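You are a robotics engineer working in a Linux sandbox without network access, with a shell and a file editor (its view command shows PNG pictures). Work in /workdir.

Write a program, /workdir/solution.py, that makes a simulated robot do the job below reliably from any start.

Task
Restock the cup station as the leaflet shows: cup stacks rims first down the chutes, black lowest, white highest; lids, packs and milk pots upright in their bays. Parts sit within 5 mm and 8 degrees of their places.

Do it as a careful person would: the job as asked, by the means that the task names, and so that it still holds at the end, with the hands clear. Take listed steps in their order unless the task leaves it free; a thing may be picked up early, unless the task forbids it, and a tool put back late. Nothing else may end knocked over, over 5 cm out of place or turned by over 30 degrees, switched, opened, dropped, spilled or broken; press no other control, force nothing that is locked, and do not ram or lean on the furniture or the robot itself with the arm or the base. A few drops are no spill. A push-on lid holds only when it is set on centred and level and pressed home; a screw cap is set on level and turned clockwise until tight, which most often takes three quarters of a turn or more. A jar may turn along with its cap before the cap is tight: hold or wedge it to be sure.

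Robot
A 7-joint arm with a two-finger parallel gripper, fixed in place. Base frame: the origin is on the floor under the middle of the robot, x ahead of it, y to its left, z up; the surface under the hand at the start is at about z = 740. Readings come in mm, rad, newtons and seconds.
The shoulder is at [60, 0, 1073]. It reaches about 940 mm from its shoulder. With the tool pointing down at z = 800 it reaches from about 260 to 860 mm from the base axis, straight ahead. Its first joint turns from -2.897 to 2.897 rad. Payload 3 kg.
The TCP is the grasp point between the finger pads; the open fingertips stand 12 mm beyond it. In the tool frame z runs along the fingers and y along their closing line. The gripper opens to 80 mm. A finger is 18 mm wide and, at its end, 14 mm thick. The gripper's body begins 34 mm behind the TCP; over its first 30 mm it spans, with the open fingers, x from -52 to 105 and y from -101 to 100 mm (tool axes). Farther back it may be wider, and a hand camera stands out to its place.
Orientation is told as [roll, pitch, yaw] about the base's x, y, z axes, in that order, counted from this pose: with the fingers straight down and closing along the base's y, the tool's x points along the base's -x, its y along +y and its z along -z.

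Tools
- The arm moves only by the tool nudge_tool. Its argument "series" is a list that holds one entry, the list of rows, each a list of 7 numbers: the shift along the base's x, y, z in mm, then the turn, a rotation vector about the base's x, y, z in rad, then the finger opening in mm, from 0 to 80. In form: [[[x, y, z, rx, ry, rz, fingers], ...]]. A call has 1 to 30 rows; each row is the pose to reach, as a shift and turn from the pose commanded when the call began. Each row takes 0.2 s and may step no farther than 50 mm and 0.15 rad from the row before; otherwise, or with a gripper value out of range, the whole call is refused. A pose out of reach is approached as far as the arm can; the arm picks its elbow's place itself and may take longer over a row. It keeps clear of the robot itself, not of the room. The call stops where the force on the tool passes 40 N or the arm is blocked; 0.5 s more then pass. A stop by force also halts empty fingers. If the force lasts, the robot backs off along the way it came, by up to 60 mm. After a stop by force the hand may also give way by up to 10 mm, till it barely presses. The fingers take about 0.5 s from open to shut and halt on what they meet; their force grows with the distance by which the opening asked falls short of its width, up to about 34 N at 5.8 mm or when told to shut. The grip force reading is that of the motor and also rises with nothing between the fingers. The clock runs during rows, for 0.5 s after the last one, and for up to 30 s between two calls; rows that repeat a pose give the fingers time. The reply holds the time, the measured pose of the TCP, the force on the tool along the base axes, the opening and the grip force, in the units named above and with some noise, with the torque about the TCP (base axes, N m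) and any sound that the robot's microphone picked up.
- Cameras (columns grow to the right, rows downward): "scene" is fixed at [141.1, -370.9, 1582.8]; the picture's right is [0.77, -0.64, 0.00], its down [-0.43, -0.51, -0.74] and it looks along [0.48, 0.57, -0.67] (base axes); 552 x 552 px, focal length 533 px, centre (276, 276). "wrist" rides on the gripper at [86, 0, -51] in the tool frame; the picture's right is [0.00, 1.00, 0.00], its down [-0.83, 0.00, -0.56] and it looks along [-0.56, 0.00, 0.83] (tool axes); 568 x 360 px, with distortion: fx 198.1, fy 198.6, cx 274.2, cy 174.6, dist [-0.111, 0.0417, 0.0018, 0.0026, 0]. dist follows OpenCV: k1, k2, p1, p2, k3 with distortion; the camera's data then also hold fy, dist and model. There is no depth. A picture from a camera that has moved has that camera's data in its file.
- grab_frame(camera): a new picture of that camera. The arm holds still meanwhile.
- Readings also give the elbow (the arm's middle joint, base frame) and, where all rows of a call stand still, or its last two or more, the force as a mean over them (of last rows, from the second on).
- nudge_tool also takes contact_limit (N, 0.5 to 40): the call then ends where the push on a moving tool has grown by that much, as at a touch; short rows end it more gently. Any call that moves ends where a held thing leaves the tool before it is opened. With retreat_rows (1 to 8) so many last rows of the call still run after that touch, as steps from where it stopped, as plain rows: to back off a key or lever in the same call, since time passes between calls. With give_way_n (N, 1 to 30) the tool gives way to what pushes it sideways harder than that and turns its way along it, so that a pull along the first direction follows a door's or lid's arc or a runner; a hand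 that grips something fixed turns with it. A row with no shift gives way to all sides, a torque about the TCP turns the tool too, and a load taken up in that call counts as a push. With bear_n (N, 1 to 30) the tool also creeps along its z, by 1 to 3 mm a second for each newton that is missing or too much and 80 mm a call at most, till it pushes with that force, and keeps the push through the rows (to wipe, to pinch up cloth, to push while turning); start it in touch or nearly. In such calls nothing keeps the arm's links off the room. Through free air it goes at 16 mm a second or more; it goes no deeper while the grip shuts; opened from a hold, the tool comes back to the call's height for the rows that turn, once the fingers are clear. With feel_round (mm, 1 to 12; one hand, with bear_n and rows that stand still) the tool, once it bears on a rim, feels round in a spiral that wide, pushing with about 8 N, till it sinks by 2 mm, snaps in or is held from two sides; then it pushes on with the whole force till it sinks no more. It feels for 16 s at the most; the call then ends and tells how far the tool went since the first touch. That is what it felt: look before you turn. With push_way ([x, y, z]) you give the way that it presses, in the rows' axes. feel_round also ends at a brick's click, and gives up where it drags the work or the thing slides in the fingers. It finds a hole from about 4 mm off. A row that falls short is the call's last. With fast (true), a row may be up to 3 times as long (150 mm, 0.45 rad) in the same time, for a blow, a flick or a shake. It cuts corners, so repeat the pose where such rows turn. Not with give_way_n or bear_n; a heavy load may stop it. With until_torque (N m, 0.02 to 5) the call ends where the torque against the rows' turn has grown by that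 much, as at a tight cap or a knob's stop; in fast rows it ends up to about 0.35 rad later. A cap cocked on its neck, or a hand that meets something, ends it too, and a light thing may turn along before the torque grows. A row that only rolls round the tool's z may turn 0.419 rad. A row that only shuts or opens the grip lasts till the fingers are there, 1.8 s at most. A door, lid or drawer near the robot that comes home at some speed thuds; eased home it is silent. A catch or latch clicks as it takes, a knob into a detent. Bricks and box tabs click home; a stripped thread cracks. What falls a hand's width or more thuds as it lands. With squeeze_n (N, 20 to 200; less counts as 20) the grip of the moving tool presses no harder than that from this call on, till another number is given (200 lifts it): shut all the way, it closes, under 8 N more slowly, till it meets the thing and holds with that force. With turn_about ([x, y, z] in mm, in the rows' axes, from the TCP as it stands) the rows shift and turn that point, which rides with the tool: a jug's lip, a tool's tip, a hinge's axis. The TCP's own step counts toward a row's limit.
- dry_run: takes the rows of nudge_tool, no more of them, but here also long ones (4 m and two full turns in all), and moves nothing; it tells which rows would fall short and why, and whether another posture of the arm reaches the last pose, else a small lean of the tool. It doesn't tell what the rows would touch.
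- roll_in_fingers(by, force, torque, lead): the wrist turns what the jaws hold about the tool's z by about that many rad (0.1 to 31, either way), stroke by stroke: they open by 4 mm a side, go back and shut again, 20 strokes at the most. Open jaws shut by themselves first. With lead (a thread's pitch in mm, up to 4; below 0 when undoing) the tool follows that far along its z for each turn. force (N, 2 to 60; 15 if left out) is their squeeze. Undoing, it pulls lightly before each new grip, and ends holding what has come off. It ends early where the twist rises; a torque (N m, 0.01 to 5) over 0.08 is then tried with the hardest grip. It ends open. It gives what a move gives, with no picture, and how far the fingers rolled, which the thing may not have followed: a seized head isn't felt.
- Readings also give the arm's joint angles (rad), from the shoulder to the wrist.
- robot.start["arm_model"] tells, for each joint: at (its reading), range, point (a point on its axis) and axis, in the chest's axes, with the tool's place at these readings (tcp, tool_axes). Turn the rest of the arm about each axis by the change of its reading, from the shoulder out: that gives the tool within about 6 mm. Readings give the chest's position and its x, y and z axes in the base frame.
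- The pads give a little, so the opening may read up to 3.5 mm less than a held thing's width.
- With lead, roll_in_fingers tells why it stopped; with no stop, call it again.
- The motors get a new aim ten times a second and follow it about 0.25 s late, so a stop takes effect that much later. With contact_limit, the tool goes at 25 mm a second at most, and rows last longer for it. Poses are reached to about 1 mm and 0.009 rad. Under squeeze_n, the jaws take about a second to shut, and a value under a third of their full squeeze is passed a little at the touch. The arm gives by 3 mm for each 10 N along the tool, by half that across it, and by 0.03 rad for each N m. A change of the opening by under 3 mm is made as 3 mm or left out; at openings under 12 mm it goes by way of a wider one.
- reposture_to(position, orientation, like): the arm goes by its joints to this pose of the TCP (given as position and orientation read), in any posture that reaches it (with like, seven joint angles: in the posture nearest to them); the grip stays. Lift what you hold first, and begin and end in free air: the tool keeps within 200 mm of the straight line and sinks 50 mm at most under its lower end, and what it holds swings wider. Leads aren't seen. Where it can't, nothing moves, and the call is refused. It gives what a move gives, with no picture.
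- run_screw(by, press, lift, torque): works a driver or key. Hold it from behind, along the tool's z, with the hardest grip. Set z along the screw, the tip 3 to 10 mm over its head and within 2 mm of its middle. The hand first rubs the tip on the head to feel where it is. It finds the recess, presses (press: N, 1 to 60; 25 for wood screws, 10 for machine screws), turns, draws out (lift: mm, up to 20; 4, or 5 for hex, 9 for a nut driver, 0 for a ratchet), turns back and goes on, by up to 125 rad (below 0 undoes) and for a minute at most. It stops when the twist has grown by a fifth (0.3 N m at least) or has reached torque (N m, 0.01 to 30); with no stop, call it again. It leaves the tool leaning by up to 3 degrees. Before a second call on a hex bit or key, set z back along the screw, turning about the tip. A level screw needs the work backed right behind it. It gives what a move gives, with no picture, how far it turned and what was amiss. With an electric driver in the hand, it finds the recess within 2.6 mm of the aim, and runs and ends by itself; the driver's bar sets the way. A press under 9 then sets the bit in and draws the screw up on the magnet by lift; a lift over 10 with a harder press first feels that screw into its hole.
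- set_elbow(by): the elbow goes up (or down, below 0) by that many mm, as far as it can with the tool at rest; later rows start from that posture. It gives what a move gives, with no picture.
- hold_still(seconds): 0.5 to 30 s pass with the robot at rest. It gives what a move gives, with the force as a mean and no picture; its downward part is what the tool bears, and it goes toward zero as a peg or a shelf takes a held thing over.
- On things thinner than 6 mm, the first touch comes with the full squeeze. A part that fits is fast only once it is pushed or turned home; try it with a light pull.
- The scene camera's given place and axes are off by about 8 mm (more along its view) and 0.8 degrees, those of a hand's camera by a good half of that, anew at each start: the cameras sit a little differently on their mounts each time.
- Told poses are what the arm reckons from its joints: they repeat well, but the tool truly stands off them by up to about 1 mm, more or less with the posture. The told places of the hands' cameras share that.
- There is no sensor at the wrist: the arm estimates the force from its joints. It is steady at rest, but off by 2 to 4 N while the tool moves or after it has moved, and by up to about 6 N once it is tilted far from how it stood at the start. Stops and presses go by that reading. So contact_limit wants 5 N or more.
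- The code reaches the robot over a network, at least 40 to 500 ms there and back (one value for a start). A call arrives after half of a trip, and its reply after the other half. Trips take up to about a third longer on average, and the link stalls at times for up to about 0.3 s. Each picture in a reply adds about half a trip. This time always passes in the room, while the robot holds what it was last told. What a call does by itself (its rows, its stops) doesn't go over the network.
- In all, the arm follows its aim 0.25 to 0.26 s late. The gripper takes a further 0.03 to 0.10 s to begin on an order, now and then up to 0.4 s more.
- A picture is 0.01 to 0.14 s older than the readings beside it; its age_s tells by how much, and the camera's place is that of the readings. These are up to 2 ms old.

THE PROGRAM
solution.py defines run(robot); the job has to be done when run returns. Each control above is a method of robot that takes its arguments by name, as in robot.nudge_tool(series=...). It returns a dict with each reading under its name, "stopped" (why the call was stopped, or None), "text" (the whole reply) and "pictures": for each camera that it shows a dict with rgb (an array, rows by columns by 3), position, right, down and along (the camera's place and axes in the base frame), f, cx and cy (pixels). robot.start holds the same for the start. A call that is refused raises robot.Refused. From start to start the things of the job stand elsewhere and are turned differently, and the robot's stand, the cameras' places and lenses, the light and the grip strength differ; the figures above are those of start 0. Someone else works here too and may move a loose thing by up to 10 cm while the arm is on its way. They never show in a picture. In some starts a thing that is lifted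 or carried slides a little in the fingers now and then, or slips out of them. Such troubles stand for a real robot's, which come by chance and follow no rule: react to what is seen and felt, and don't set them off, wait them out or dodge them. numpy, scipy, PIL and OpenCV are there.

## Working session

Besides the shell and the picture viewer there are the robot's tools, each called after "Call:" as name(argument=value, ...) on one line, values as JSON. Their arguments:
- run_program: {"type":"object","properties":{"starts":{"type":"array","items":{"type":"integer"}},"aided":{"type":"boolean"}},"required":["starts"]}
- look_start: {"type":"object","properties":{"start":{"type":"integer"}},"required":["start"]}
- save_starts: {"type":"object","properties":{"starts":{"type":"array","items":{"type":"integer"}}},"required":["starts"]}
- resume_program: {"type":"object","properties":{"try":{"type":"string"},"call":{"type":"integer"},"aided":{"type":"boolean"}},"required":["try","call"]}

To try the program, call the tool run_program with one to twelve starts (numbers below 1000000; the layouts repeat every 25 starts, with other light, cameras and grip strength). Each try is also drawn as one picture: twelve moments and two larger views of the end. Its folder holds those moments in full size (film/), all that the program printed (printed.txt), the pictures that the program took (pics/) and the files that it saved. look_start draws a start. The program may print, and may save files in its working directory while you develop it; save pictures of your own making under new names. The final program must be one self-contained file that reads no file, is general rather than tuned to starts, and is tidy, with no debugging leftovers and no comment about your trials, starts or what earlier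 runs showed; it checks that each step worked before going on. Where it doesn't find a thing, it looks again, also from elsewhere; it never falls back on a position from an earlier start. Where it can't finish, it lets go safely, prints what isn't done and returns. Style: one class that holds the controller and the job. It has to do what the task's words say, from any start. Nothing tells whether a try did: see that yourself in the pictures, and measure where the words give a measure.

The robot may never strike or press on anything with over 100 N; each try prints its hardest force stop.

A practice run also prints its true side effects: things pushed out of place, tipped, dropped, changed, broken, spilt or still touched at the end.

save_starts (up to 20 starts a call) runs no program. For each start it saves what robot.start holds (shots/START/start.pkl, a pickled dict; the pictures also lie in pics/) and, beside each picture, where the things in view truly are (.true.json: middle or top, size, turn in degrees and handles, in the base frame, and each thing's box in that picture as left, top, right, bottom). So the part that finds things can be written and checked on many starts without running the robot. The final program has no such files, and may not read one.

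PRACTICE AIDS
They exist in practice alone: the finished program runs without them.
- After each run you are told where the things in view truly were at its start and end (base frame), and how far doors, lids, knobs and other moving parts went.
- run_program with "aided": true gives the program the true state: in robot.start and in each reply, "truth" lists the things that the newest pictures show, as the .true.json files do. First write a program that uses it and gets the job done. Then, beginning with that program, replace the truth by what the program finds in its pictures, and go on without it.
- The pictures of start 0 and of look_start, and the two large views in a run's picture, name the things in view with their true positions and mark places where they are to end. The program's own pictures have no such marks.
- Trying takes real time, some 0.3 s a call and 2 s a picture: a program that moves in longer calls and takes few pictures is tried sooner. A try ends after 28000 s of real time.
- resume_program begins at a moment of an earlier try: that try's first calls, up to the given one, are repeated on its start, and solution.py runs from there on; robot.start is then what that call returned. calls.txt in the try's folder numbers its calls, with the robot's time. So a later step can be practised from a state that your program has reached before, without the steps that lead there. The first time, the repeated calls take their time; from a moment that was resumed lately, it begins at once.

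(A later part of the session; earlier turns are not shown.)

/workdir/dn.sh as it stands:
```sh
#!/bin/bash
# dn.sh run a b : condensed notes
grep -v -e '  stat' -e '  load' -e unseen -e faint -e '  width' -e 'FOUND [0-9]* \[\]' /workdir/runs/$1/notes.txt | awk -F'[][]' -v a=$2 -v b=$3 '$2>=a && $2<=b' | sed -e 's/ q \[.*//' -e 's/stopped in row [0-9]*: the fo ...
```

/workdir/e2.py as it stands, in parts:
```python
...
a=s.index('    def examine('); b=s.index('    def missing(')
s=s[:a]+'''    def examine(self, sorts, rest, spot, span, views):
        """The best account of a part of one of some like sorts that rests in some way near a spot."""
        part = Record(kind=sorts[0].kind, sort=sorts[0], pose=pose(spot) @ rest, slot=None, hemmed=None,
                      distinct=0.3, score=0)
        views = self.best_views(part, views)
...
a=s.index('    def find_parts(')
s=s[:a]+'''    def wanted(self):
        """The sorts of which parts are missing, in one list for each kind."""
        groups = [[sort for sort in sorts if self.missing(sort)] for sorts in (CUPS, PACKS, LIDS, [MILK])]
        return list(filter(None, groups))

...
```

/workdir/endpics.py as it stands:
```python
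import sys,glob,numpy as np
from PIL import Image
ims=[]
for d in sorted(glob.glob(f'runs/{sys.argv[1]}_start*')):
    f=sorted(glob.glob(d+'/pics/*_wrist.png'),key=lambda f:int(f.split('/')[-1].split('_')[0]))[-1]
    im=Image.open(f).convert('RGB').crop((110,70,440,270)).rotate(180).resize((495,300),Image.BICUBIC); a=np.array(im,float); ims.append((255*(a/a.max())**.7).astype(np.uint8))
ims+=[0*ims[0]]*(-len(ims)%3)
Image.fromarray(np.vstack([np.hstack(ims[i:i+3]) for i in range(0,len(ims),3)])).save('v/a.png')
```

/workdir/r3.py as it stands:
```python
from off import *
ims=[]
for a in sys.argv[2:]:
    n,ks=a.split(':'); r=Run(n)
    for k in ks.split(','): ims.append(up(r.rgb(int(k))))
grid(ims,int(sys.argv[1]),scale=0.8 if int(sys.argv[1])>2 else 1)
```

View /workdir/v/a.png

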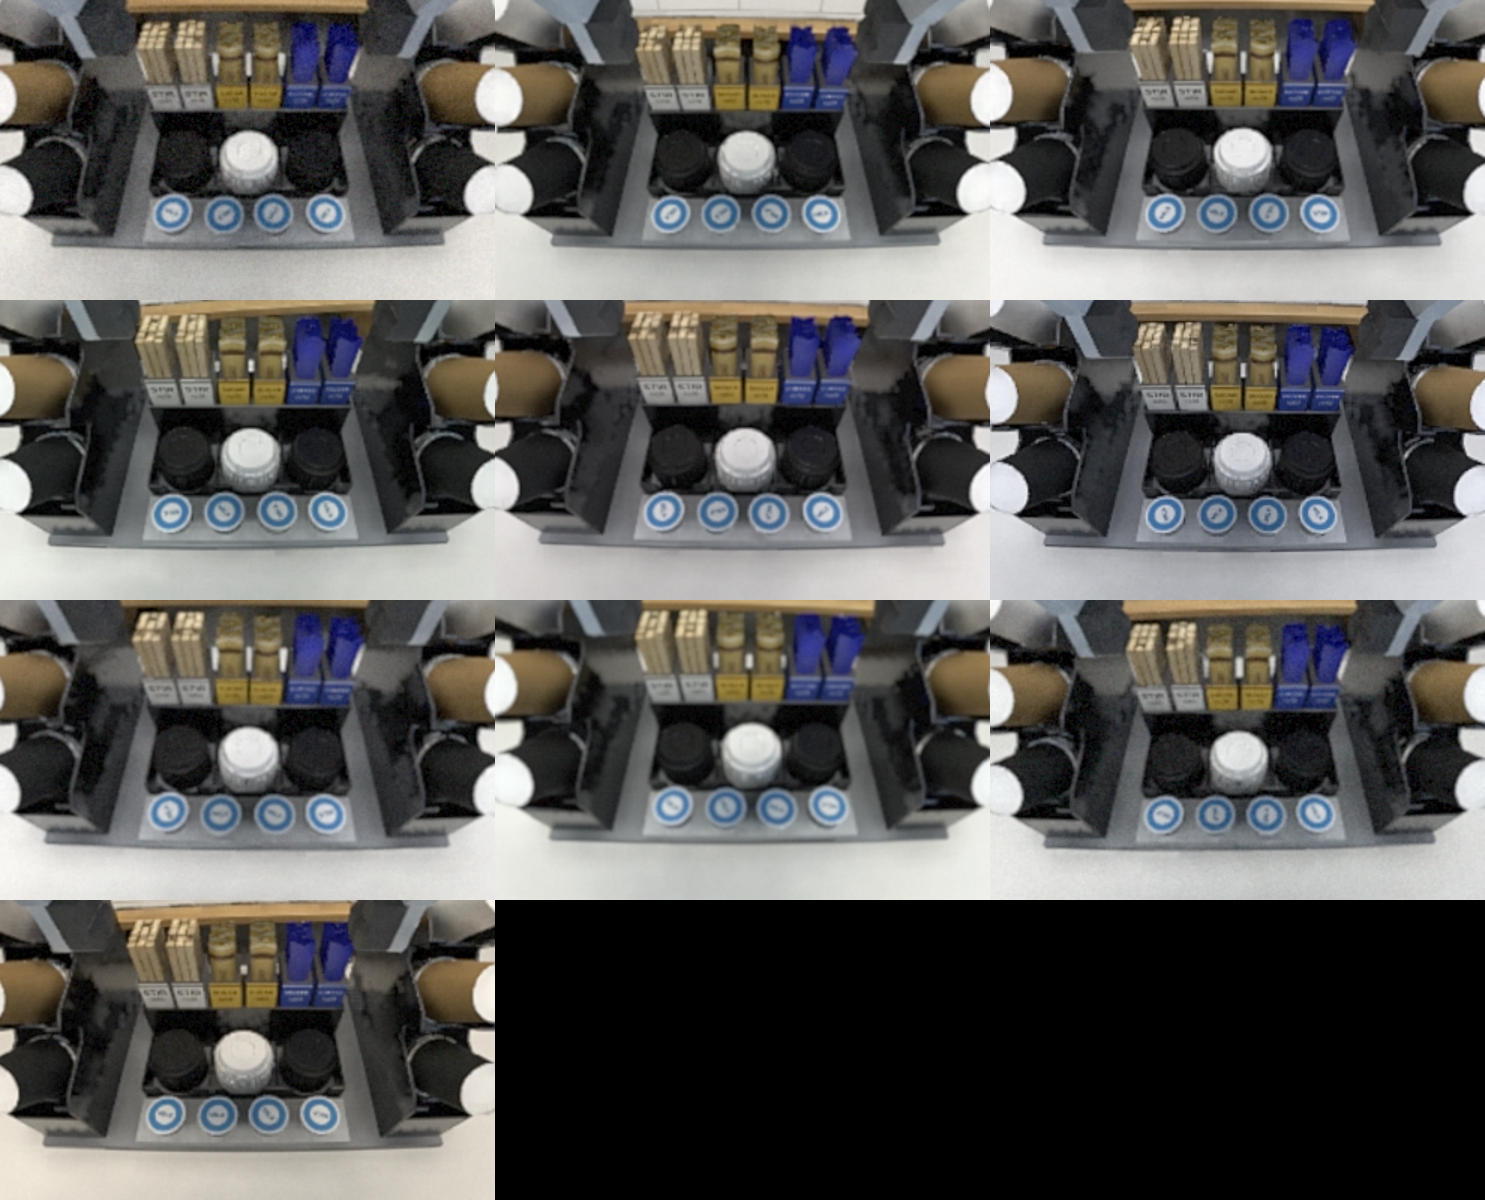

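Call:
run_program(starts=[222,223,224,225,226,227,228,229,230,231])

```text
start 222: the program ran to its end; ended at 1292 s after 779 calls; force stops 0; side effects: none; picture: runs/030_start222/film.png
truly, at the start (base frame, mm): cup station middle [524.0, 200.0, 837.0], turned -90.0 degrees; black espresso cup stack middle [566.0, 477.0, 808.0], turned -83.0 degrees; brown espresso cup stack middle [712.0, 577.0, 808.0], turned 86.0 degrees; white espresso cup stack middle [355.0, 553.0, 808.0], turned -76.0 degrees; black espresso cup stack middle [692.0, 470.0, 808.0], turned 42.0 degrees; brown espresso cup stack middle [444.0, 478.0, 808.0], turned -80.0 degrees; white espresso cup stack middle [604.0, 559.0, 808.0], turned -104.0 degrees; black espresso lid stack middle [392.0, -216.0, 763.0], turned -49.0 degrees; white espresso lid stack middle [349.0, 203.0, 763.0], turned 104.0 degrees; black espresso lid stack middle [323.0, -115.0, 763.0], turned 97.0 degrees; stirrer pack middle [659.0, -75.0, 789.0], turned -58.0 degrees; stirrer pack middle [557.0, -291.0, 789.0], turned 178.0 degrees; sugar pack middle [723.0, -76.0, 789.0], turned 21.0 degrees; sugar pack middle [409.0, -71.0, 789.0], turned 108.0 degrees; coffee pack middle [769.0, -247.0, 789.0], turned 69.0 degrees; coffee pack middle [521.0, -214.0, 789.0], turned -122.0 degrees
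truly, at the end (base frame, mm): cup station middle [524.0, 200.0, 837.0], turned -90.0 degrees; black espresso cup stack middle [467.0, 29.0, 820.0], turned -165.0 degrees; brown espresso cup stack middle [514.0, 25.0, 868.0], turned 164.0 degrees; white espresso cup stack middle [561.0, 372.0, 915.0], turned -60.0 degrees; black espresso cup stack middle [467.0, 374.0, 821.0], turned -85.0 degrees; brown espresso cup stack middle [514.0, 372.0, 868.0], turned 164.0 degrees; white espresso cup stack middle [561.0, 25.0, 915.0], turned 117.0 degrees; black espresso lid stack middle [502.0, 271.0, 771.0], turned -169.0 degrees; white espresso lid stack middle [503.0, 201.0, 771.0], turned -101.0 degrees; black espresso lid stack middle [504.0, 129.0, 771.0], turned -100.0 degrees; stirrer pack middle [560.0, 253.0, 841.0], turned -90.0 degrees; stirrer pack middle [561.0, 287.0, 841.0], turned -90.0 degrees; sugar pack middle [562.0, 182.0, 841.0], turned 90.0 degrees; sugar pack middle [562.0, 218.0, 841.0], turned 90.0 degrees; coffee pack middle [563.0, 114.0, 841.0], turned 90.0 degrees; coffee pack middle [562.0, 148.0, 841.0], turned -90.0 degrees
[46] the brown cup stack slipped out of the fingers; [76] the stirrer pack met something on its way down; [78] the stirrer pack met something on its way down; [178] the station is restocked; filled 19 1112 1291.5

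start 223: the program ran to its end; ended at 1038 s after 742 calls; force stops 0; side effects: none; picture: runs/030_start223/film.png
truly, at the start (base frame, mm): cup station middle [502.0, 211.0, 837.0], turned -86.0 degrees; black espresso cup stack middle [479.0, 487.0, 808.0], turned -94.0 degrees; brown espresso cup stack middle [578.0, 646.0, 808.0], turned -127.0 degrees; white espresso cup stack middle [320.0, 560.0, 808.0], turned -12.0 degrees; black espresso cup stack middle [577.0, 500.0, 808.0], turned 28.0 degrees; brown espresso cup stack middle [377.0, 481.0, 808.0], turned -86.0 degrees; white espresso cup stack middle [415.0, 605.0, 808.0], turned -119.0 degrees; black espresso lid stack middle [384.0, -156.0, 763.0], turned -75.0 degrees; white espresso lid stack middle [397.0, -55.0, 763.0], turned -88.0 degrees; black espresso lid stack middle [285.0, -100.0, 763.0], turned -87.0 degrees; stirrer pack middle [302.0, -179.0, 789.0], turned -32.0 degrees; stirrer pack middle [658.0, -146.0, 789.0], turned 180.0 degrees; sugar pack middle [589.0, -55.0, 789.0], turned 140.0 degrees; sugar pack middle [486.0, -86.0, 789.0], turned -36.0 degrees; coffee pack middle [396.0, -263.0, 789.0], turned 136.0 degrees; coffee pack middle [498.0, -155.0, 789.0], turned 67.0 degrees
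truly, at the end (base frame, mm): cup station middle [502.0, 211.0, 837.0], turned -86.0 degrees; black espresso cup stack middle [456.0, 33.0, 821.0], turned 163.0 degrees; brown espresso cup stack middle [504.0, 37.0, 868.0], turned -64.0 degrees; white espresso cup stack middle [551.0, 39.0, 915.0], turned -78.0 degrees; black espresso cup stack middle [434.0, 381.0, 820.0], turned -63.0 degrees; brown espresso cup stack middle [481.0, 384.0, 868.0], turned 157.0 degrees; white espresso cup stack middle [529.0, 387.0, 916.0], turned -86.0 degrees; black espresso lid stack middle [478.0, 281.0, 771.0], turned 163.0 degrees; white espresso lid stack middle [482.0, 210.0, 771.0], turned 179.0 degrees; black espresso lid stack middle [487.0, 139.0, 771.0], turned 73.0 degrees; stirrer pack middle [537.0, 266.0, 841.0], turned 94.0 degrees; stirrer pack middle [534.0, 300.0, 841.0], turned -87.0 degrees; sugar pack middle [542.0, 198.0, 841.0], turned 93.0 degrees; sugar pack middle [539.0, 230.0, 841.0], turned 94.0 degrees; coffee pack middle [547.0, 127.0, 841.0], turned -86.0 degrees; coffee pack middle [544.0, 162.0, 841.0], turned 94.0 degrees
[63] the stirrer pack met something on its way down; [100] the sugar pack met something on its way down; [165] the station is restocked; filled 19 1045 1037.4

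start 224: the program ran to its end; ended at 1941 s after 1105 calls; force stops 0; side effects: none; picture: runs/030_start224/film.png
truly, at the start (base frame, mm): cup station middle [498.0, 292.0, 837.0], turned -48.0 degrees; black espresso cup stack middle [327.0, 508.0, 808.0], turned -40.0 degrees; brown espresso cup stack middle [328.0, 662.0, 808.0], turned -50.0 degrees; white espresso cup stack middle [146.0, 525.0, 808.0], turned -176.0 degrees; black espresso cup stack middle [512.0, 691.0, 808.0], turned -35.0 degrees; brown espresso cup stack middle [228.0, 402.0, 808.0], turned -62.0 degrees; white espresso cup stack middle [251.0, 619.0, 808.0], turned 37.0 degrees; black espresso lid stack middle [750.0, -94.0, 763.0], turned 102.0 degrees; white espresso lid stack middle [697.0, 57.0, 763.0], turned -44.0 degrees; black espresso lid stack middle [646.0, -160.0, 763.0], turned -50.0 degrees; stirrer pack middle [525.0, 17.0, 789.0], turned 8.0 degrees; stirrer pack middle [790.0, 144.0, 789.0], turned -17.0 degrees; sugar pack middle [747.0, 282.0, 789.0], turned 20.0 degrees; sugar pack middle [814.0, 37.0, 789.0], turned -170.0 degrees; coffee pack middle [832.0, 208.0, 789.0], turned -133.0 degrees; coffee pack middle [892.0, 78.0, 789.0], turned 100.0 degrees
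truly, at the end (base frame, mm): cup station middle [498.0, 293.0, 837.0], turned -48.0 degrees; black espresso cup stack middle [337.0, 385.0, 820.0], turned -73.0 degrees; brown espresso cup stack middle [609.0, 155.0, 868.0], turned -94.0 degrees; white espresso cup stack middle [409.0, 446.0, 915.0], turned 124.0 degrees; black espresso cup stack middle [572.0, 126.0, 820.0], turned 179.0 degrees; brown espresso cup stack middle [374.0, 414.0, 868.0], turned -58.0 degrees; white espresso cup stack middle [641.0, 191.0, 915.0], turned -56.0 degrees; black espresso lid stack middle [531.0, 226.0, 771.0], turned 97.0 degrees; white espresso lid stack middle [483.0, 278.0, 771.0], turned 172.0 degrees; black espresso lid stack middle [435.0, 331.0, 771.0], turned -13.0 degrees; stirrer pack middle [493.0, 356.0, 841.0], turned 132.0 degrees; stirrer pack middle [468.0, 383.0, 841.0], turned -48.0 degrees; sugar pack middle [537.0, 306.0, 841.0], turned -48.0 degrees; sugar pack middle [515.0, 330.0, 841.0], turned -48.0 degrees; coffee pack middle [584.0, 254.0, 841.0], turned 132.0 degrees; coffee pack middle [561.0, 280.0, 841.0], turned -48.0 degrees
[28] the brown cup stack met something on its way down; [35] the white cup stack slipped out of the fingers; [51] the black cup stack has slid in the fingers; [98] the stirrer pack met something on its way down; [121] the coffee pack slipped out of the fingers; [136] the coffee pack is not seen where it was; [141] the coffee pack is not in the fingers; [146] the coffee pack is not in the fingers; [151] the coffee pack is not in the fingers; solution.py:2005: UserWarning: Gimbal lock detected. Setting third angle to zero since it is not possible to uniquely determine all angles.
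  self.fetch(slot)
[156] the milk pot is not seen where it was; [190] the sugar pack met something on its way down; [258] the station is restocked; filled 19 1660 1940.9

start 225: the program ran to its end; ended at 1150 s after 773 calls; force stops 0; side effects: none; picture: runs/030_start225/film.png
truly, at the start (base frame, mm): cup station middle [562.0, 295.0, 837.0], turned -90.0 degrees; black espresso cup stack middle [595.0, 575.0, 808.0], turned -99.0 degrees; brown espresso cup stack middle [680.0, 666.0, 808.0], turned -77.0 degrees; white espresso cup stack middle [415.0, 667.0, 808.0], turned 77.0 degrees; black espresso cup stack middle [717.0, 583.0, 808.0], turned 82.0 degrees; brown espresso cup stack middle [393.0, 444.0, 808.0], turned -60.0 degrees; white espresso cup stack middle [593.0, 699.0, 808.0], turned -90.0 degrees; black espresso lid stack middle [573.0, -76.0, 763.0], turned -31.0 degrees; white espresso lid stack middle [472.0, 15.0, 763.0], turned -101.0 degrees; black espresso lid stack middle [375.0, 83.0, 763.0], turned -112.0 degrees; stirrer pack middle [656.0, 6.0, 789.0], turned -145.0 degrees; stirrer pack middle [559.0, 15.0, 789.0], turned -136.0 degrees; sugar pack middle [788.0, -10.0, 789.0], turned -32.0 degrees; sugar pack middle [720.0, -90.0, 789.0], turned -39.0 degrees; coffee pack middle [715.0, -198.0, 789.0], turned -161.0 degrees; coffee pack middle [730.0, 170.0, 790.0], turned 42.0 degrees
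truly, at the end (base frame, mm): cup station middle [562.0, 295.0, 837.0], turned -90.0 degrees; black espresso cup stack middle [505.0, 120.0, 820.0], turned 137.0 degrees; brown espresso cup stack middle [552.0, 123.0, 868.0], turned 94.0 degrees; white espresso cup stack middle [599.0, 470.0, 915.0], turned 98.0 degrees; black espresso cup stack middle [504.0, 468.0, 821.0], turned -72.0 degrees; brown espresso cup stack middle [551.0, 467.0, 868.0], turned 164.0 degrees; white espresso cup stack middle [600.0, 119.0, 915.0], turned 42.0 degrees; black espresso lid stack middle [540.0, 366.0, 771.0], turned 11.0 degrees; white espresso lid stack middle [540.0, 295.0, 771.0], turned 158.0 degrees; black espresso lid stack middle [540.0, 224.0, 771.0], turned -82.0 degrees; stirrer pack middle [600.0, 347.0, 841.0], turned -89.0 degrees; stirrer pack middle [600.0, 382.0, 841.0], turned -89.0 degrees; sugar pack middle [599.0, 278.0, 841.0], turned -90.0 degrees; sugar pack middle [601.0, 313.0, 841.0], turned -89.0 degrees; coffee pack middle [599.0, 209.0, 841.0], turned -89.0 degrees; coffee pack middle [599.0, 244.0, 841.0], turned 91.0 degrees
[81] the coffee pack slipped out of the fingers; [148] the milk pot is not seen where it was; [178] the station is restocked; filled 19 1054 1149.6

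start 226: the program ran to its end; ended at 1339 s after 827 calls; force stops 0; side effects: none; picture: runs/030_start226/film.png
truly, at the start (base frame, mm): cup station middle [531.0, 269.0, 837.0], turned -91.0 degrees; black espresso cup stack middle [521.0, 533.0, 808.0], turned -104.0 degrees; brown espresso cup stack middle [647.0, 612.0, 808.0], turned 133.0 degrees; white espresso cup stack middle [331.0, 647.0, 808.0], turned -102.0 degrees; black espresso cup stack middle [494.0, 707.0, 808.0], turned 44.0 degrees; brown espresso cup stack middle [396.0, 543.0, 808.0], turned -105.0 degrees; white espresso cup stack middle [541.0, 618.0, 808.0], turned -88.0 degrees; black espresso lid stack middle [363.0, -140.0, 763.0], turned -98.0 degrees; white espresso lid stack middle [380.0, -22.0, 763.0], turned -91.0 degrees; black espresso lid stack middle [299.0, -53.0, 763.0], turned -94.0 degrees; stirrer pack middle [540.0, -25.0, 789.0], turned -104.0 degrees; stirrer pack middle [558.0, -110.0, 789.0], turned 20.0 degrees; sugar pack middle [458.0, -81.0, 789.0], turned 55.0 degrees; sugar pack middle [456.0, -7.0, 789.0], turned -18.0 degrees; coffee pack middle [411.0, -248.0, 789.0], turned -51.0 degrees; coffee pack middle [531.0, -219.0, 789.0], turned -55.0 degrees
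truly, at the end (base frame, mm): cup station middle [531.0, 269.0, 837.0], turned -91.0 degrees; black espresso cup stack middle [470.0, 98.0, 820.0], turned 168.0 degrees; brown espresso cup stack middle [518.0, 94.0, 868.0], turned -141.0 degrees; white espresso cup stack middle [571.0, 440.0, 915.0], turned -83.0 degrees; black espresso cup stack middle [476.0, 442.0, 820.0], turned -116.0 degrees; brown espresso cup stack middle [524.0, 440.0, 868.0], turned 140.0 degrees; white espresso cup stack middle [565.0, 94.0, 915.0], turned -71.0 degrees; black espresso lid stack middle [511.0, 340.0, 771.0], turned 154.0 degrees; white espresso lid stack middle [509.0, 268.0, 771.0], turned 154.0 degrees; black espresso lid stack middle [508.0, 198.0, 771.0], turned 0.0 degrees; stirrer pack middle [570.0, 353.0, 841.0], turned -91.0 degrees; stirrer pack middle [570.0, 319.0, 841.0], turned 89.0 degrees; sugar pack middle [569.0, 286.0, 841.0], turned 89.0 degrees; sugar pack middle [569.0, 250.0, 841.0], turned 89.0 degrees; coffee pack middle [568.0, 217.0, 841.0], turned 89.0 degrees; coffee pack middle [567.0, 182.0, 841.0], turned 89.0 degrees
[63] the stirrer pack met something on its way down; [90] the sugar pack slipped out of the fingers; [128] the white lid stack is not seen where it was; [182] the station is restocked; filled 19 1096 1338.2

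start 227: the program ran to its end; ended at 1177 s after 735 calls; force stops 0; side effects: none; picture: runs/030_start227/film.png
truly, at the start (base frame, mm): cup station middle [506.0, -186.0, 837.0], turned -136.0 degrees; black espresso cup stack middle [726.0, 42.0, 808.0], turned -138.0 degrees; brown espresso cup stack middle [851.0, 53.0, 808.0], turned 21.0 degrees; white espresso cup stack middle [680.0, 188.0, 808.0], turned 122.0 degrees; black espresso cup stack middle [768.0, -78.0, 808.0], turned 135.0 degrees; brown espresso cup stack middle [540.0, 113.0, 808.0], turned -71.0 degrees; white espresso cup stack middle [759.0, 117.0, 808.0], turned -138.0 degrees; black espresso lid stack middle [119.0, -427.0, 763.0], turned 20.0 degrees; white espresso lid stack middle [136.0, -297.0, 763.0], turned -34.0 degrees; black espresso lid stack middle [245.0, -189.0, 763.0], turned 12.0 degrees; stirrer pack middle [399.0, -51.0, 789.0], turned -140.0 degrees; stirrer pack middle [166.0, -564.0, 789.0], turned -173.0 degrees; sugar pack middle [351.0, -491.0, 789.0], turned 126.0 degrees; sugar pack middle [191.0, -363.0, 789.0], turned -111.0 degrees; coffee pack middle [468.0, -514.0, 789.0], turned -120.0 degrees; coffee pack middle [439.0, -591.0, 789.0], turned 78.0 degrees
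truly, at the end (base frame, mm): cup station middle [506.0, -186.0, 837.0], turned -136.0 degrees; black espresso cup stack middle [341.0, -266.0, 821.0], turned 83.0 degrees; brown espresso cup stack middle [374.0, -300.0, 868.0], turned -134.0 degrees; white espresso cup stack middle [406.0, -335.0, 915.0], turned 53.0 degrees; black espresso cup stack middle [591.0, -24.0, 820.0], turned 37.0 degrees; brown espresso cup stack middle [625.0, -58.0, 868.0], turned -165.0 degrees; white espresso cup stack middle [659.0, -90.0, 915.0], turned -111.0 degrees; black espresso lid stack middle [544.0, -122.0, 771.0], turned 40.0 degrees; white espresso lid stack middle [490.0, -170.0, 771.0], turned -170.0 degrees; black espresso lid stack middle [442.0, -220.0, 771.0], turned -71.0 degrees; stirrer pack middle [570.0, -178.0, 841.0], turned -136.0 degrees; stirrer pack middle [595.0, -152.0, 841.0], turned -137.0 degrees; sugar pack middle [546.0, -202.0, 841.0], turned -136.0 degrees; sugar pack middle [521.0, -225.0, 841.0], turned -136.0 degrees; coffee pack middle [496.0, -250.0, 841.0], turned -137.0 degrees; coffee pack middle [471.0, -273.0, 841.0], turned -136.0 degrees
[161] the station is restocked; filled 19 1007 1176.3

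start 228: the program ran to its end; ended at 1088 s after 752 calls; force stops 0; side effects: none; picture: runs/030_start228/film.png
truly, at the start (base frame, mm): cup station middle [538.0, 243.0, 837.0], turned -88.0 degrees; black espresso cup stack middle [527.0, 521.0, 808.0], turned -93.0 degrees; brown espresso cup stack middle [632.0, 655.0, 808.0], turned -170.0 degrees; white espresso cup stack middle [436.0, 666.0, 808.0], turned -60.0 degrees; black espresso cup stack middle [722.0, 534.0, 808.0], turned -144.0 degrees; brown espresso cup stack middle [442.0, 519.0, 808.0], turned -91.0 degrees; white espresso cup stack middle [624.0, 567.0, 808.0], turned -70.0 degrees; black espresso lid stack middle [364.0, -163.0, 763.0], turned 48.0 degrees; white espresso lid stack middle [454.0, -43.0, 763.0], turned -96.0 degrees; black espresso lid stack middle [359.0, 52.0, 763.0], turned 174.0 degrees; stirrer pack middle [636.0, -86.0, 789.0], turned -144.0 degrees; stirrer pack middle [478.0, -127.0, 789.0], turned -54.0 degrees; sugar pack middle [542.0, -243.0, 789.0], turned -85.0 degrees; sugar pack middle [558.0, -112.0, 789.0], turned 71.0 degrees; coffee pack middle [653.0, -11.0, 789.0], turned -137.0 degrees; coffee pack middle [552.0, -52.0, 789.0], turned 92.0 degrees
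truly, at the end (base frame, mm): cup station middle [538.0, 243.0, 837.0], turned -88.0 degrees; black espresso cup stack middle [475.0, 416.0, 820.0], turned 117.0 degrees; brown espresso cup stack middle [533.0, 68.0, 868.0], turned 23.0 degrees; white espresso cup stack middle [570.0, 421.0, 915.0], turned -40.0 degrees; black espresso cup stack middle [486.0, 68.0, 820.0], turned 42.0 degrees; brown espresso cup stack middle [522.0, 416.0, 868.0], turned 166.0 degrees; white espresso cup stack middle [580.0, 68.0, 915.0], turned 138.0 degrees; black espresso lid stack middle [516.0, 314.0, 771.0], turned -73.0 degrees; white espresso lid stack middle [518.0, 244.0, 771.0], turned 158.0 degrees; black espresso lid stack middle [519.0, 172.0, 771.0], turned 165.0 degrees; stirrer pack middle [573.0, 330.0, 841.0], turned -88.0 degrees; stirrer pack middle [574.0, 296.0, 841.0], turned -89.0 degrees; sugar pack middle [575.0, 262.0, 841.0], turned -88.0 degrees; sugar pack middle [576.0, 226.0, 841.0], turned 91.0 degrees; coffee pack middle [576.0, 194.0, 841.0], turned 91.0 degrees; coffee pack middle [579.0, 158.0, 841.0], turned -88.0 degrees
[40] the arm refuses a move: it found no way there; nothing moved; [167] the station is restocked; filled 19 1139 1088.1

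start 229: the program ran to its end; ended at 1614 s after 857 calls; force stops 0; side effects: none; picture: runs/030_start229/film.png
truly, at the start (base frame, mm): cup station middle [588.0, 260.0, 837.0], turned -90.0 degrees; black espresso cup stack middle [607.0, 525.0, 808.0], turned -68.0 degrees; brown espresso cup stack middle [666.0, 678.0, 808.0], turned -91.0 degrees; white espresso cup stack middle [460.0, 633.0, 808.0], turned 158.0 degrees; black espresso cup stack middle [693.0, 555.0, 808.0], turned 172.0 degrees; brown espresso cup stack middle [517.0, 532.0, 808.0], turned -83.0 degrees; white espresso cup stack middle [565.0, 627.0, 808.0], turned -119.0 degrees; black espresso lid stack middle [497.0, -143.0, 763.0], turned 104.0 degrees; white espresso lid stack middle [407.0, 136.0, 763.0], turned -80.0 degrees; black espresso lid stack middle [414.0, 35.0, 763.0], turned -123.0 degrees; stirrer pack middle [434.0, 311.0, 789.0], turned 108.0 degrees; stirrer pack middle [753.0, -122.0, 789.0], turned -25.0 degrees; sugar pack middle [736.0, 74.0, 789.0], turned 173.0 degrees; sugar pack middle [604.0, -148.0, 789.0], turned 55.0 degrees; coffee pack middle [653.0, -50.0, 789.0], turned 63.0 degrees; milk pot middle [394.0, 522.0, 753.0], turned 3.0 degrees
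truly, at the end (base frame, mm): cup station middle [586.0, 260.0, 837.0], turned -90.0 degrees; black espresso cup stack middle [529.0, 434.0, 820.0], turned 136.0 degrees; brown espresso cup stack middle [576.0, 85.0, 868.0], turned 43.0 degrees; white espresso cup stack middle [624.0, 432.0, 915.0], turned 173.0 degrees; black espresso cup stack middle [529.0, 84.0, 820.0], turned 16.0 degrees; brown espresso cup stack middle [577.0, 431.0, 868.0], turned 164.0 degrees; white espresso cup stack middle [623.0, 85.0, 915.0], turned -82.0 degrees; black espresso lid stack middle [566.0, 331.0, 771.0], turned 152.0 degrees; white espresso lid stack middle [565.0, 260.0, 771.0], turned 10.0 degrees; black espresso lid stack middle [563.0, 189.0, 771.0], turned -127.0 degrees; stirrer pack middle [625.0, 346.0, 841.0], turned 90.0 degrees; stirrer pack middle [624.0, 311.0, 841.0], turned 90.0 degrees; sugar pack middle [625.0, 241.0, 841.0], turned -90.0 degrees; sugar pack middle [625.0, 277.0, 841.0], turned 90.0 degrees; coffee pack middle [624.0, 174.0, 841.0], turned -90.0 degrees; coffee pack middle [625.0, 208.0, 841.0], turned -90.0 degrees
[87] the stirrer pack met something on its way down; [109] the coffee pack slipped out of the fingers; [135] the black lid stack is not seen where it was; [198] the station is restocked; filled 19 1292 1613.1

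start 230: the program ran to its end; ended at 1955 s after 1072 calls; force stops 0; side effects: none; picture: runs/030_start230/film.png
truly, at the start (base frame, mm): cup station middle [574.0, -208.0, 837.0], turned -138.0 degrees; black espresso cup stack middle [752.0, -15.0, 808.0], turned -137.0 degrees; brown espresso cup stack middle [831.0, 134.0, 808.0], turned -71.0 degrees; white espresso cup stack middle [722.0, 160.0, 808.0], turned 66.0 degrees; black espresso cup stack middle [859.0, -71.0, 808.0], turned -167.0 degrees; brown espresso cup stack middle [682.0, 70.0, 808.0], turned -121.0 degrees; white espresso cup stack middle [826.0, 18.0, 808.0], turned -135.0 degrees; black espresso lid stack middle [290.0, -537.0, 763.0], turned 67.0 degrees; white espresso lid stack middle [320.0, -389.0, 763.0], turned -149.0 degrees; black espresso lid stack middle [222.0, -290.0, 763.0], turned -144.0 degrees; stirrer pack middle [427.0, -425.0, 789.0], turned 111.0 degrees; stirrer pack middle [472.0, -502.0, 789.0], turned -82.0 degrees; sugar pack middle [127.0, -468.0, 789.0], turned 72.0 degrees; sugar pack middle [315.0, -189.0, 789.0], turned -34.0 degrees; coffee pack middle [204.0, -581.0, 789.0], turned 1.0 degrees; coffee pack middle [149.0, -344.0, 789.0], turned -7.0 degrees
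truly, at the end (base frame, mm): cup station middle [574.0, -208.0, 837.0], turned -138.0 degrees; black espresso cup stack middle [664.0, -49.0, 821.0], turned 107.0 degrees; brown espresso cup stack middle [437.0, -318.0, 868.0], turned -32.0 degrees; white espresso cup stack middle [472.0, -351.0, 915.0], turned 17.0 degrees; black espresso cup stack middle [407.0, -282.0, 820.0], turned 49.0 degrees; brown espresso cup stack middle [696.0, -84.0, 868.0], turned 148.0 degrees; white espresso cup stack middle [728.0, -119.0, 915.0], turned -108.0 degrees; black espresso lid stack middle [612.0, -144.0, 771.0], turned 101.0 degrees; white espresso lid stack middle [560.0, -192.0, 771.0], turned 79.0 degrees; black espresso lid stack middle [508.0, -240.0, 771.0], turned -30.0 degrees; stirrer pack middle [639.0, -201.0, 841.0], turned 42.0 degrees; stirrer pack middle [665.0, -178.0, 841.0], turned 42.0 degrees; sugar pack middle [613.0, -225.0, 841.0], turned -138.0 degrees; sugar pack middle [587.0, -248.0, 841.0], turned 42.0 degrees; coffee pack middle [561.0, -270.0, 841.0], turned 43.0 degrees; coffee pack middle [536.0, -293.0, 841.0], turned 42.0 degrees
[100] the coffee pack slipped out of the fingers; [107] the coffee pack slipped out of the fingers; [121] the coffee pack is not seen where it was; [136] the coffee pack slipped out of the fingers; [142] the coffee pack slipped out of the fingers; [157] the coffee pack slipped out of the fingers; [249] the station is restocked; filled 19 1606 1954.0

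start 231: the program ran to its end; ended at 1483 s after 864 calls; force stops 0; side effects: none; picture: runs/030_start231/film.png
truly, at the start (base frame, mm): cup station middle [441.0, 371.0, 837.0], turned -45.0 degrees; black espresso cup stack middle [344.0, 645.0, 808.0], turned -28.0 degrees; brown espresso cup stack middle [265.0, 699.0, 808.0], turned -61.0 degrees; white espresso cup stack middle [95.0, 610.0, 808.0], turned -60.0 degrees; black espresso cup stack middle [428.0, 802.0, 808.0], turned 21.0 degrees; brown espresso cup stack middle [260.0, 575.0, 808.0], turned 122.0 degrees; white espresso cup stack middle [180.0, 665.0, 808.0], turned -55.0 degrees; black espresso lid stack middle [643.0, 127.0, 763.0], turned -40.0 degrees; white espresso lid stack middle [601.0, -33.0, 763.0], turned -89.0 degrees; black espresso lid stack middle [526.0, 46.0, 763.0], turned -51.0 degrees; stirrer pack middle [734.0, -21.0, 789.0], turned 128.0 degrees; stirrer pack middle [799.0, 173.0, 789.0], turned 143.0 degrees; sugar pack middle [811.0, 377.0, 789.0], turned 141.0 degrees; sugar pack middle [860.0, 332.0, 789.0], turned -6.0 degrees; coffee pack middle [703.0, 321.0, 789.0], turned -176.0 degrees; coffee pack middle [544.0, 486.0, 789.0], turned 53.0 degrees
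truly, at the end (base frame, mm): cup station middle [441.0, 371.0, 837.0], turned -45.0 degrees; black espresso cup stack middle [278.0, 452.0, 820.0], turned -70.0 degrees; brown espresso cup stack middle [558.0, 240.0, 868.0], turned -34.0 degrees; white espresso cup stack middle [343.0, 520.0, 916.0], turned -151.0 degrees; black espresso cup stack middle [525.0, 206.0, 821.0], turned -131.0 degrees; brown espresso cup stack middle [312.0, 486.0, 868.0], turned 63.0 degrees; white espresso cup stack middle [592.0, 273.0, 915.0], turned -142.0 degrees; black espresso lid stack middle [478.0, 306.0, 771.0], turned -85.0 degrees; white espresso lid stack middle [425.0, 356.0, 771.0], turned -44.0 degrees; black espresso lid stack middle [378.0, 405.0, 771.0], turned -26.0 degrees; stirrer pack middle [408.0, 458.0, 841.0], turned 135.0 degrees; stirrer pack middle [432.0, 434.0, 841.0], turned 135.0 degrees; sugar pack middle [480.0, 386.0, 841.0], turned 135.0 degrees; sugar pack middle [456.0, 409.0, 841.0], turned -45.0 degrees; coffee pack middle [504.0, 361.0, 841.0], turned 135.0 degrees; coffee pack middle [530.0, 336.0, 841.0], turned -45.0 degrees
[162] the milk pot is not seen where it was; [202] the station is restocked; filled 19 1182 1482.0
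```

```bash
cd /workdir && python endpics.py 030; cp v/a.png v/b.png; ./dn.sh 030_start224 112 190; echo; ./dn.sh 030_start230 92 185; echo; ./dn.sh 030_start228 36 46
```

```text
[112] SET DOWN
[114] at [ 320. -132. -0.]
[117] FOUND 19 [('coffee pack', [320, -130, 0], 1.04, 1.0)]
[117] TAKE coffee pack [ 320. -130. 0.] room 12.0 level 74.0 slr [0. 0. 0.]
[121] PUT [9] room 12.0
[121] STOP the held thing left the tool; the commanded pose is now the measured o [0, 0.4, 1.5] [ 254. -166. 170.]
[121] ! the coffee pack slipped out of the fingers
[127] HUNT ['coffee pack']
[134] FOUND 19 [('coffee pack', [225, -140, 32], 0.44, 0.0)]
[134] RESCUE coffee pack [ 225. -140. 32.] room 6.18 level 15.0 slr [ 90. 62. 180.]
[136] ! the coffee pack is not seen where it was
[139] FOUND 19 [('coffee pack', [227, -141, 3], 0.57, 1.0)]
[139] TAKE coffee pack [ 227. -141. 3.] room 9.65 level 74.0 slr [0. 0. 0.]
[141] ! the coffee pack is not in the fingers
[144] FOUND 19 [('coffee pack', [226, -143, 0], 0.52, 1.0)]
[144] TAKE coffee pack [ 226. -143. 0.] room 12.0 level 86.0 slr [0. 0. 0.]
[146] ! the coffee pack is not in the fingers
[149] FOUND 19 [('coffee pack', [226, -143, 0], 0.48, 1.0)]
[149] TAKE coffee pack [ 226. -143. 0.] room 12.0 level 86.0 slr [ 0. 10. 0.]
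[151] ! the coffee pack is not in the fingers
[154] FOUND 19 [('coffee pack', [240, -145, 18], 0.82, 0.0)]
[154] RESCUE coffee pack [ 240. -145. 18.] room 6.61 level 15.0 slr [180. 90. 0.]
[156] ! the milk pot is not seen where it was
[159] FOUND 19 [('milk pot', [148, -174, 0], 0.78, 1.0)]
[159] RESCUE coffee pack [ 241. -145. 18.] room 6.61 level 15.0 slr [180. 90. 0.]
[163] SET DOWN
[165] STOP touch [0.4, 0.5, -0.5] [-380. 75. 22.]
[165] at [-390. 87. 15.]
[168] FOUND 19 [('coffee pack', [-389, 86, 14], 0.97, 0.0)]
[168] RESCUE coffee pack [-389. 86. 14.] room 8.75 level 74.0 slr [180. 80. 0.]
[172] SET DOWN
[174] at [-420. 85. -2.]
[177] FOUND 19 [('coffee pack', [-421, 84, 0], 1.07, 1.0)]
[177] TAKE coffee pack [-421. 84. 0.] room 12.0 level 74.0 slr [ 0. 10. 0.]
[181] PUT [9] room 10.51
[184] TAKE sugar pack [402. 60. 0.] room 12.0 level 74.0 slr [0. 0. 0.]
[188] PUT [10] room 10.0
[190] STOP touch [0.5, -0.6, 0.3] [-15. 38. 160.]
[190] ! the sugar pack met something on its way down
[190] PUT [10] room 10.0

[93] PUT [8] room 12.0
[96] TAKE coffee pack [525. 27. 0.] room 12.0 level 74.0 slr [ 0. 10. 0.]
[100] SET DOWN
[100] STOP the held thing left the tool; the commanded pose is now the measured o [4.8, 1.6, 4] [390. 124. 155.]
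[100] ! the coffee pack slipped out of the fingers
[103] FOUND 19 [('coffee pack', [410, 131, 0], 1.03, 1.0)]
[103] TAKE coffee pack [410. 131. 0.] room 12.0 level 74.0 slr [ 0. 20. 0.]
[107] PUT [9] room 12.0
[107] STOP the held thing left the tool; the commanded pose is now the measured o [1.6, -2.1, 0.9] [324. 48. 202.]
[107] ! the coffee pack slipped out of the fingers
[110] FOUND 19 [('coffee pack', [315, 68, 14], 1.08, 0.0)]
[110] RESCUE coffee pack [315. 68. 14.] room 6.49 level 45.0 slr [ -0. 62. 180.]
[114] SET DOWN
[116] at [-293. -99. 14.]
[119] FOUND 19 [('coffee pack', [-294, -100, 14], 1.03, 0.0)]
[119] RESCUE coffee pack [-294. -100. 14.] room 8.75 level 74.0 slr [180. 80. 0.]
[121] ! the coffee pack is not seen where it was
[124] FOUND 19 [('coffee pack', [-377, -64, 14], 1.04, 0.0)]
[124] RESCUE coffee pack [-377. -64. 14.] room 8.06 level 45.0 slr [180. -75. 180.]
[128] SET DOWN
[130] STOP touch [-0.6, -1.8, 3.3] [-353. -75. 22.]
[130] at [-312. -63. 15.]
[133] FOUND 19 [('coffee pack', [-312, -62, 14], 1.03, 0.0)]
[133] RESCUE coffee pack [-312. -62. 14.] room 8.75 level 74.0 slr [180. 80. 0.]
[136] STOP stopped in row 4: the held thing left the tool; the commanded pose is [1.3, 0.1, 0.6] [-383. -85. 72.]
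[136] ! the coffee pack slipped out of the fingers
[139] FOUND 19 [('coffee pack', [-318, -62, 14], 1.03, 0.0)]
[139] RESCUE coffee pack [-318. -62. 14.] room 8.06 level 45.0 slr [ 0. -75. 0.]
[142] STOP stopped in row 4: the held thing left the tool; the commanded pose is [0.6, 0.2, 0.7] [-362. -76. 71.]
[142] ! the coffee pack slipped out of the fingers
[145] FOUND 19 [('coffee pack', [-319, -68, 14], 1.03, 0.0)]
[145] RESCUE coffee pack [-319. -68. 14.] room 8.06 level 45.0 slr [ 0. -75. 0.]
[149] SET DOWN
[151] at [-295. -115. 14.]
[154] FOUND 19 [('coffee pack', [-294, -114, 14], 1.03, 0.0)]
[154] RESCUE coffee pack [-294. -114. 14.] room 8.75 level 74.0 slr [180. 80. 0.]
[157] STOP stopped in row 4: the held thing left the tool; the commanded pose is [1, -0.3, -0.1] [-362. -86. 73.]
[157] ! the coffee pack slipped out of the fingers
[160] FOUND 19 [('coffee pack', [-303, -110, 14], 1.04, 0.0)]
[160] RESCUE coffee pack [-303. -110. 14.] room 8.75 level 74.0 slr [180. 80. 0.]
[164] SET DOWN
[166] at [-341. -96. -1.]
[169] FOUND 19 [('coffee pack', [-341, -96, 0], 1.06, 1.0)]
[169] TAKE coffee pack [-341. -96. 0.] room 12.0 level 74.0 slr [ 0. 20. 0.]
[173] PUT [9] room 12.0
[176] TAKE sugar pack [ 506. -110. 0.] room 12.0 level 74.0 slr [0. 0. 0.]
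[180] PUT [10] room 12.0
[183] TAKE sugar pack [ 180. -188. 0.] room 12.0 level 86.0 slr [ 0. 10. 0.]

[36] TAKE black cup [-285. 190. 0.] room 9.43 level 110.0 slr [ 0. -15. 0.]
[40] PUT [3] room 12.0
[40] REFUSED [ 0.3 -0.5 0.4 1.6 -1.8 0.2 0.3] [ 0.1 -1.1 0.4 1.7 -2.6 -0.3 0.3]
[40] ! the arm refuses a move: it found no way there; nothing moved
[40] PUT [3] room 12.0
[43] TAKE brown cup [-408. 104. 0.] room 12.0 level 110.0 slr [ 0. 45. 0.]
```

```bash
cd /workdir && python r3.py 3 030_start224:121,122,123,135,137,140,146,152,153 && python - <<'E'
from PIL import Image
im=Image.open('/workdir/v/a.png'); print(im.size)
E
```

```text
(1362, 864)
```

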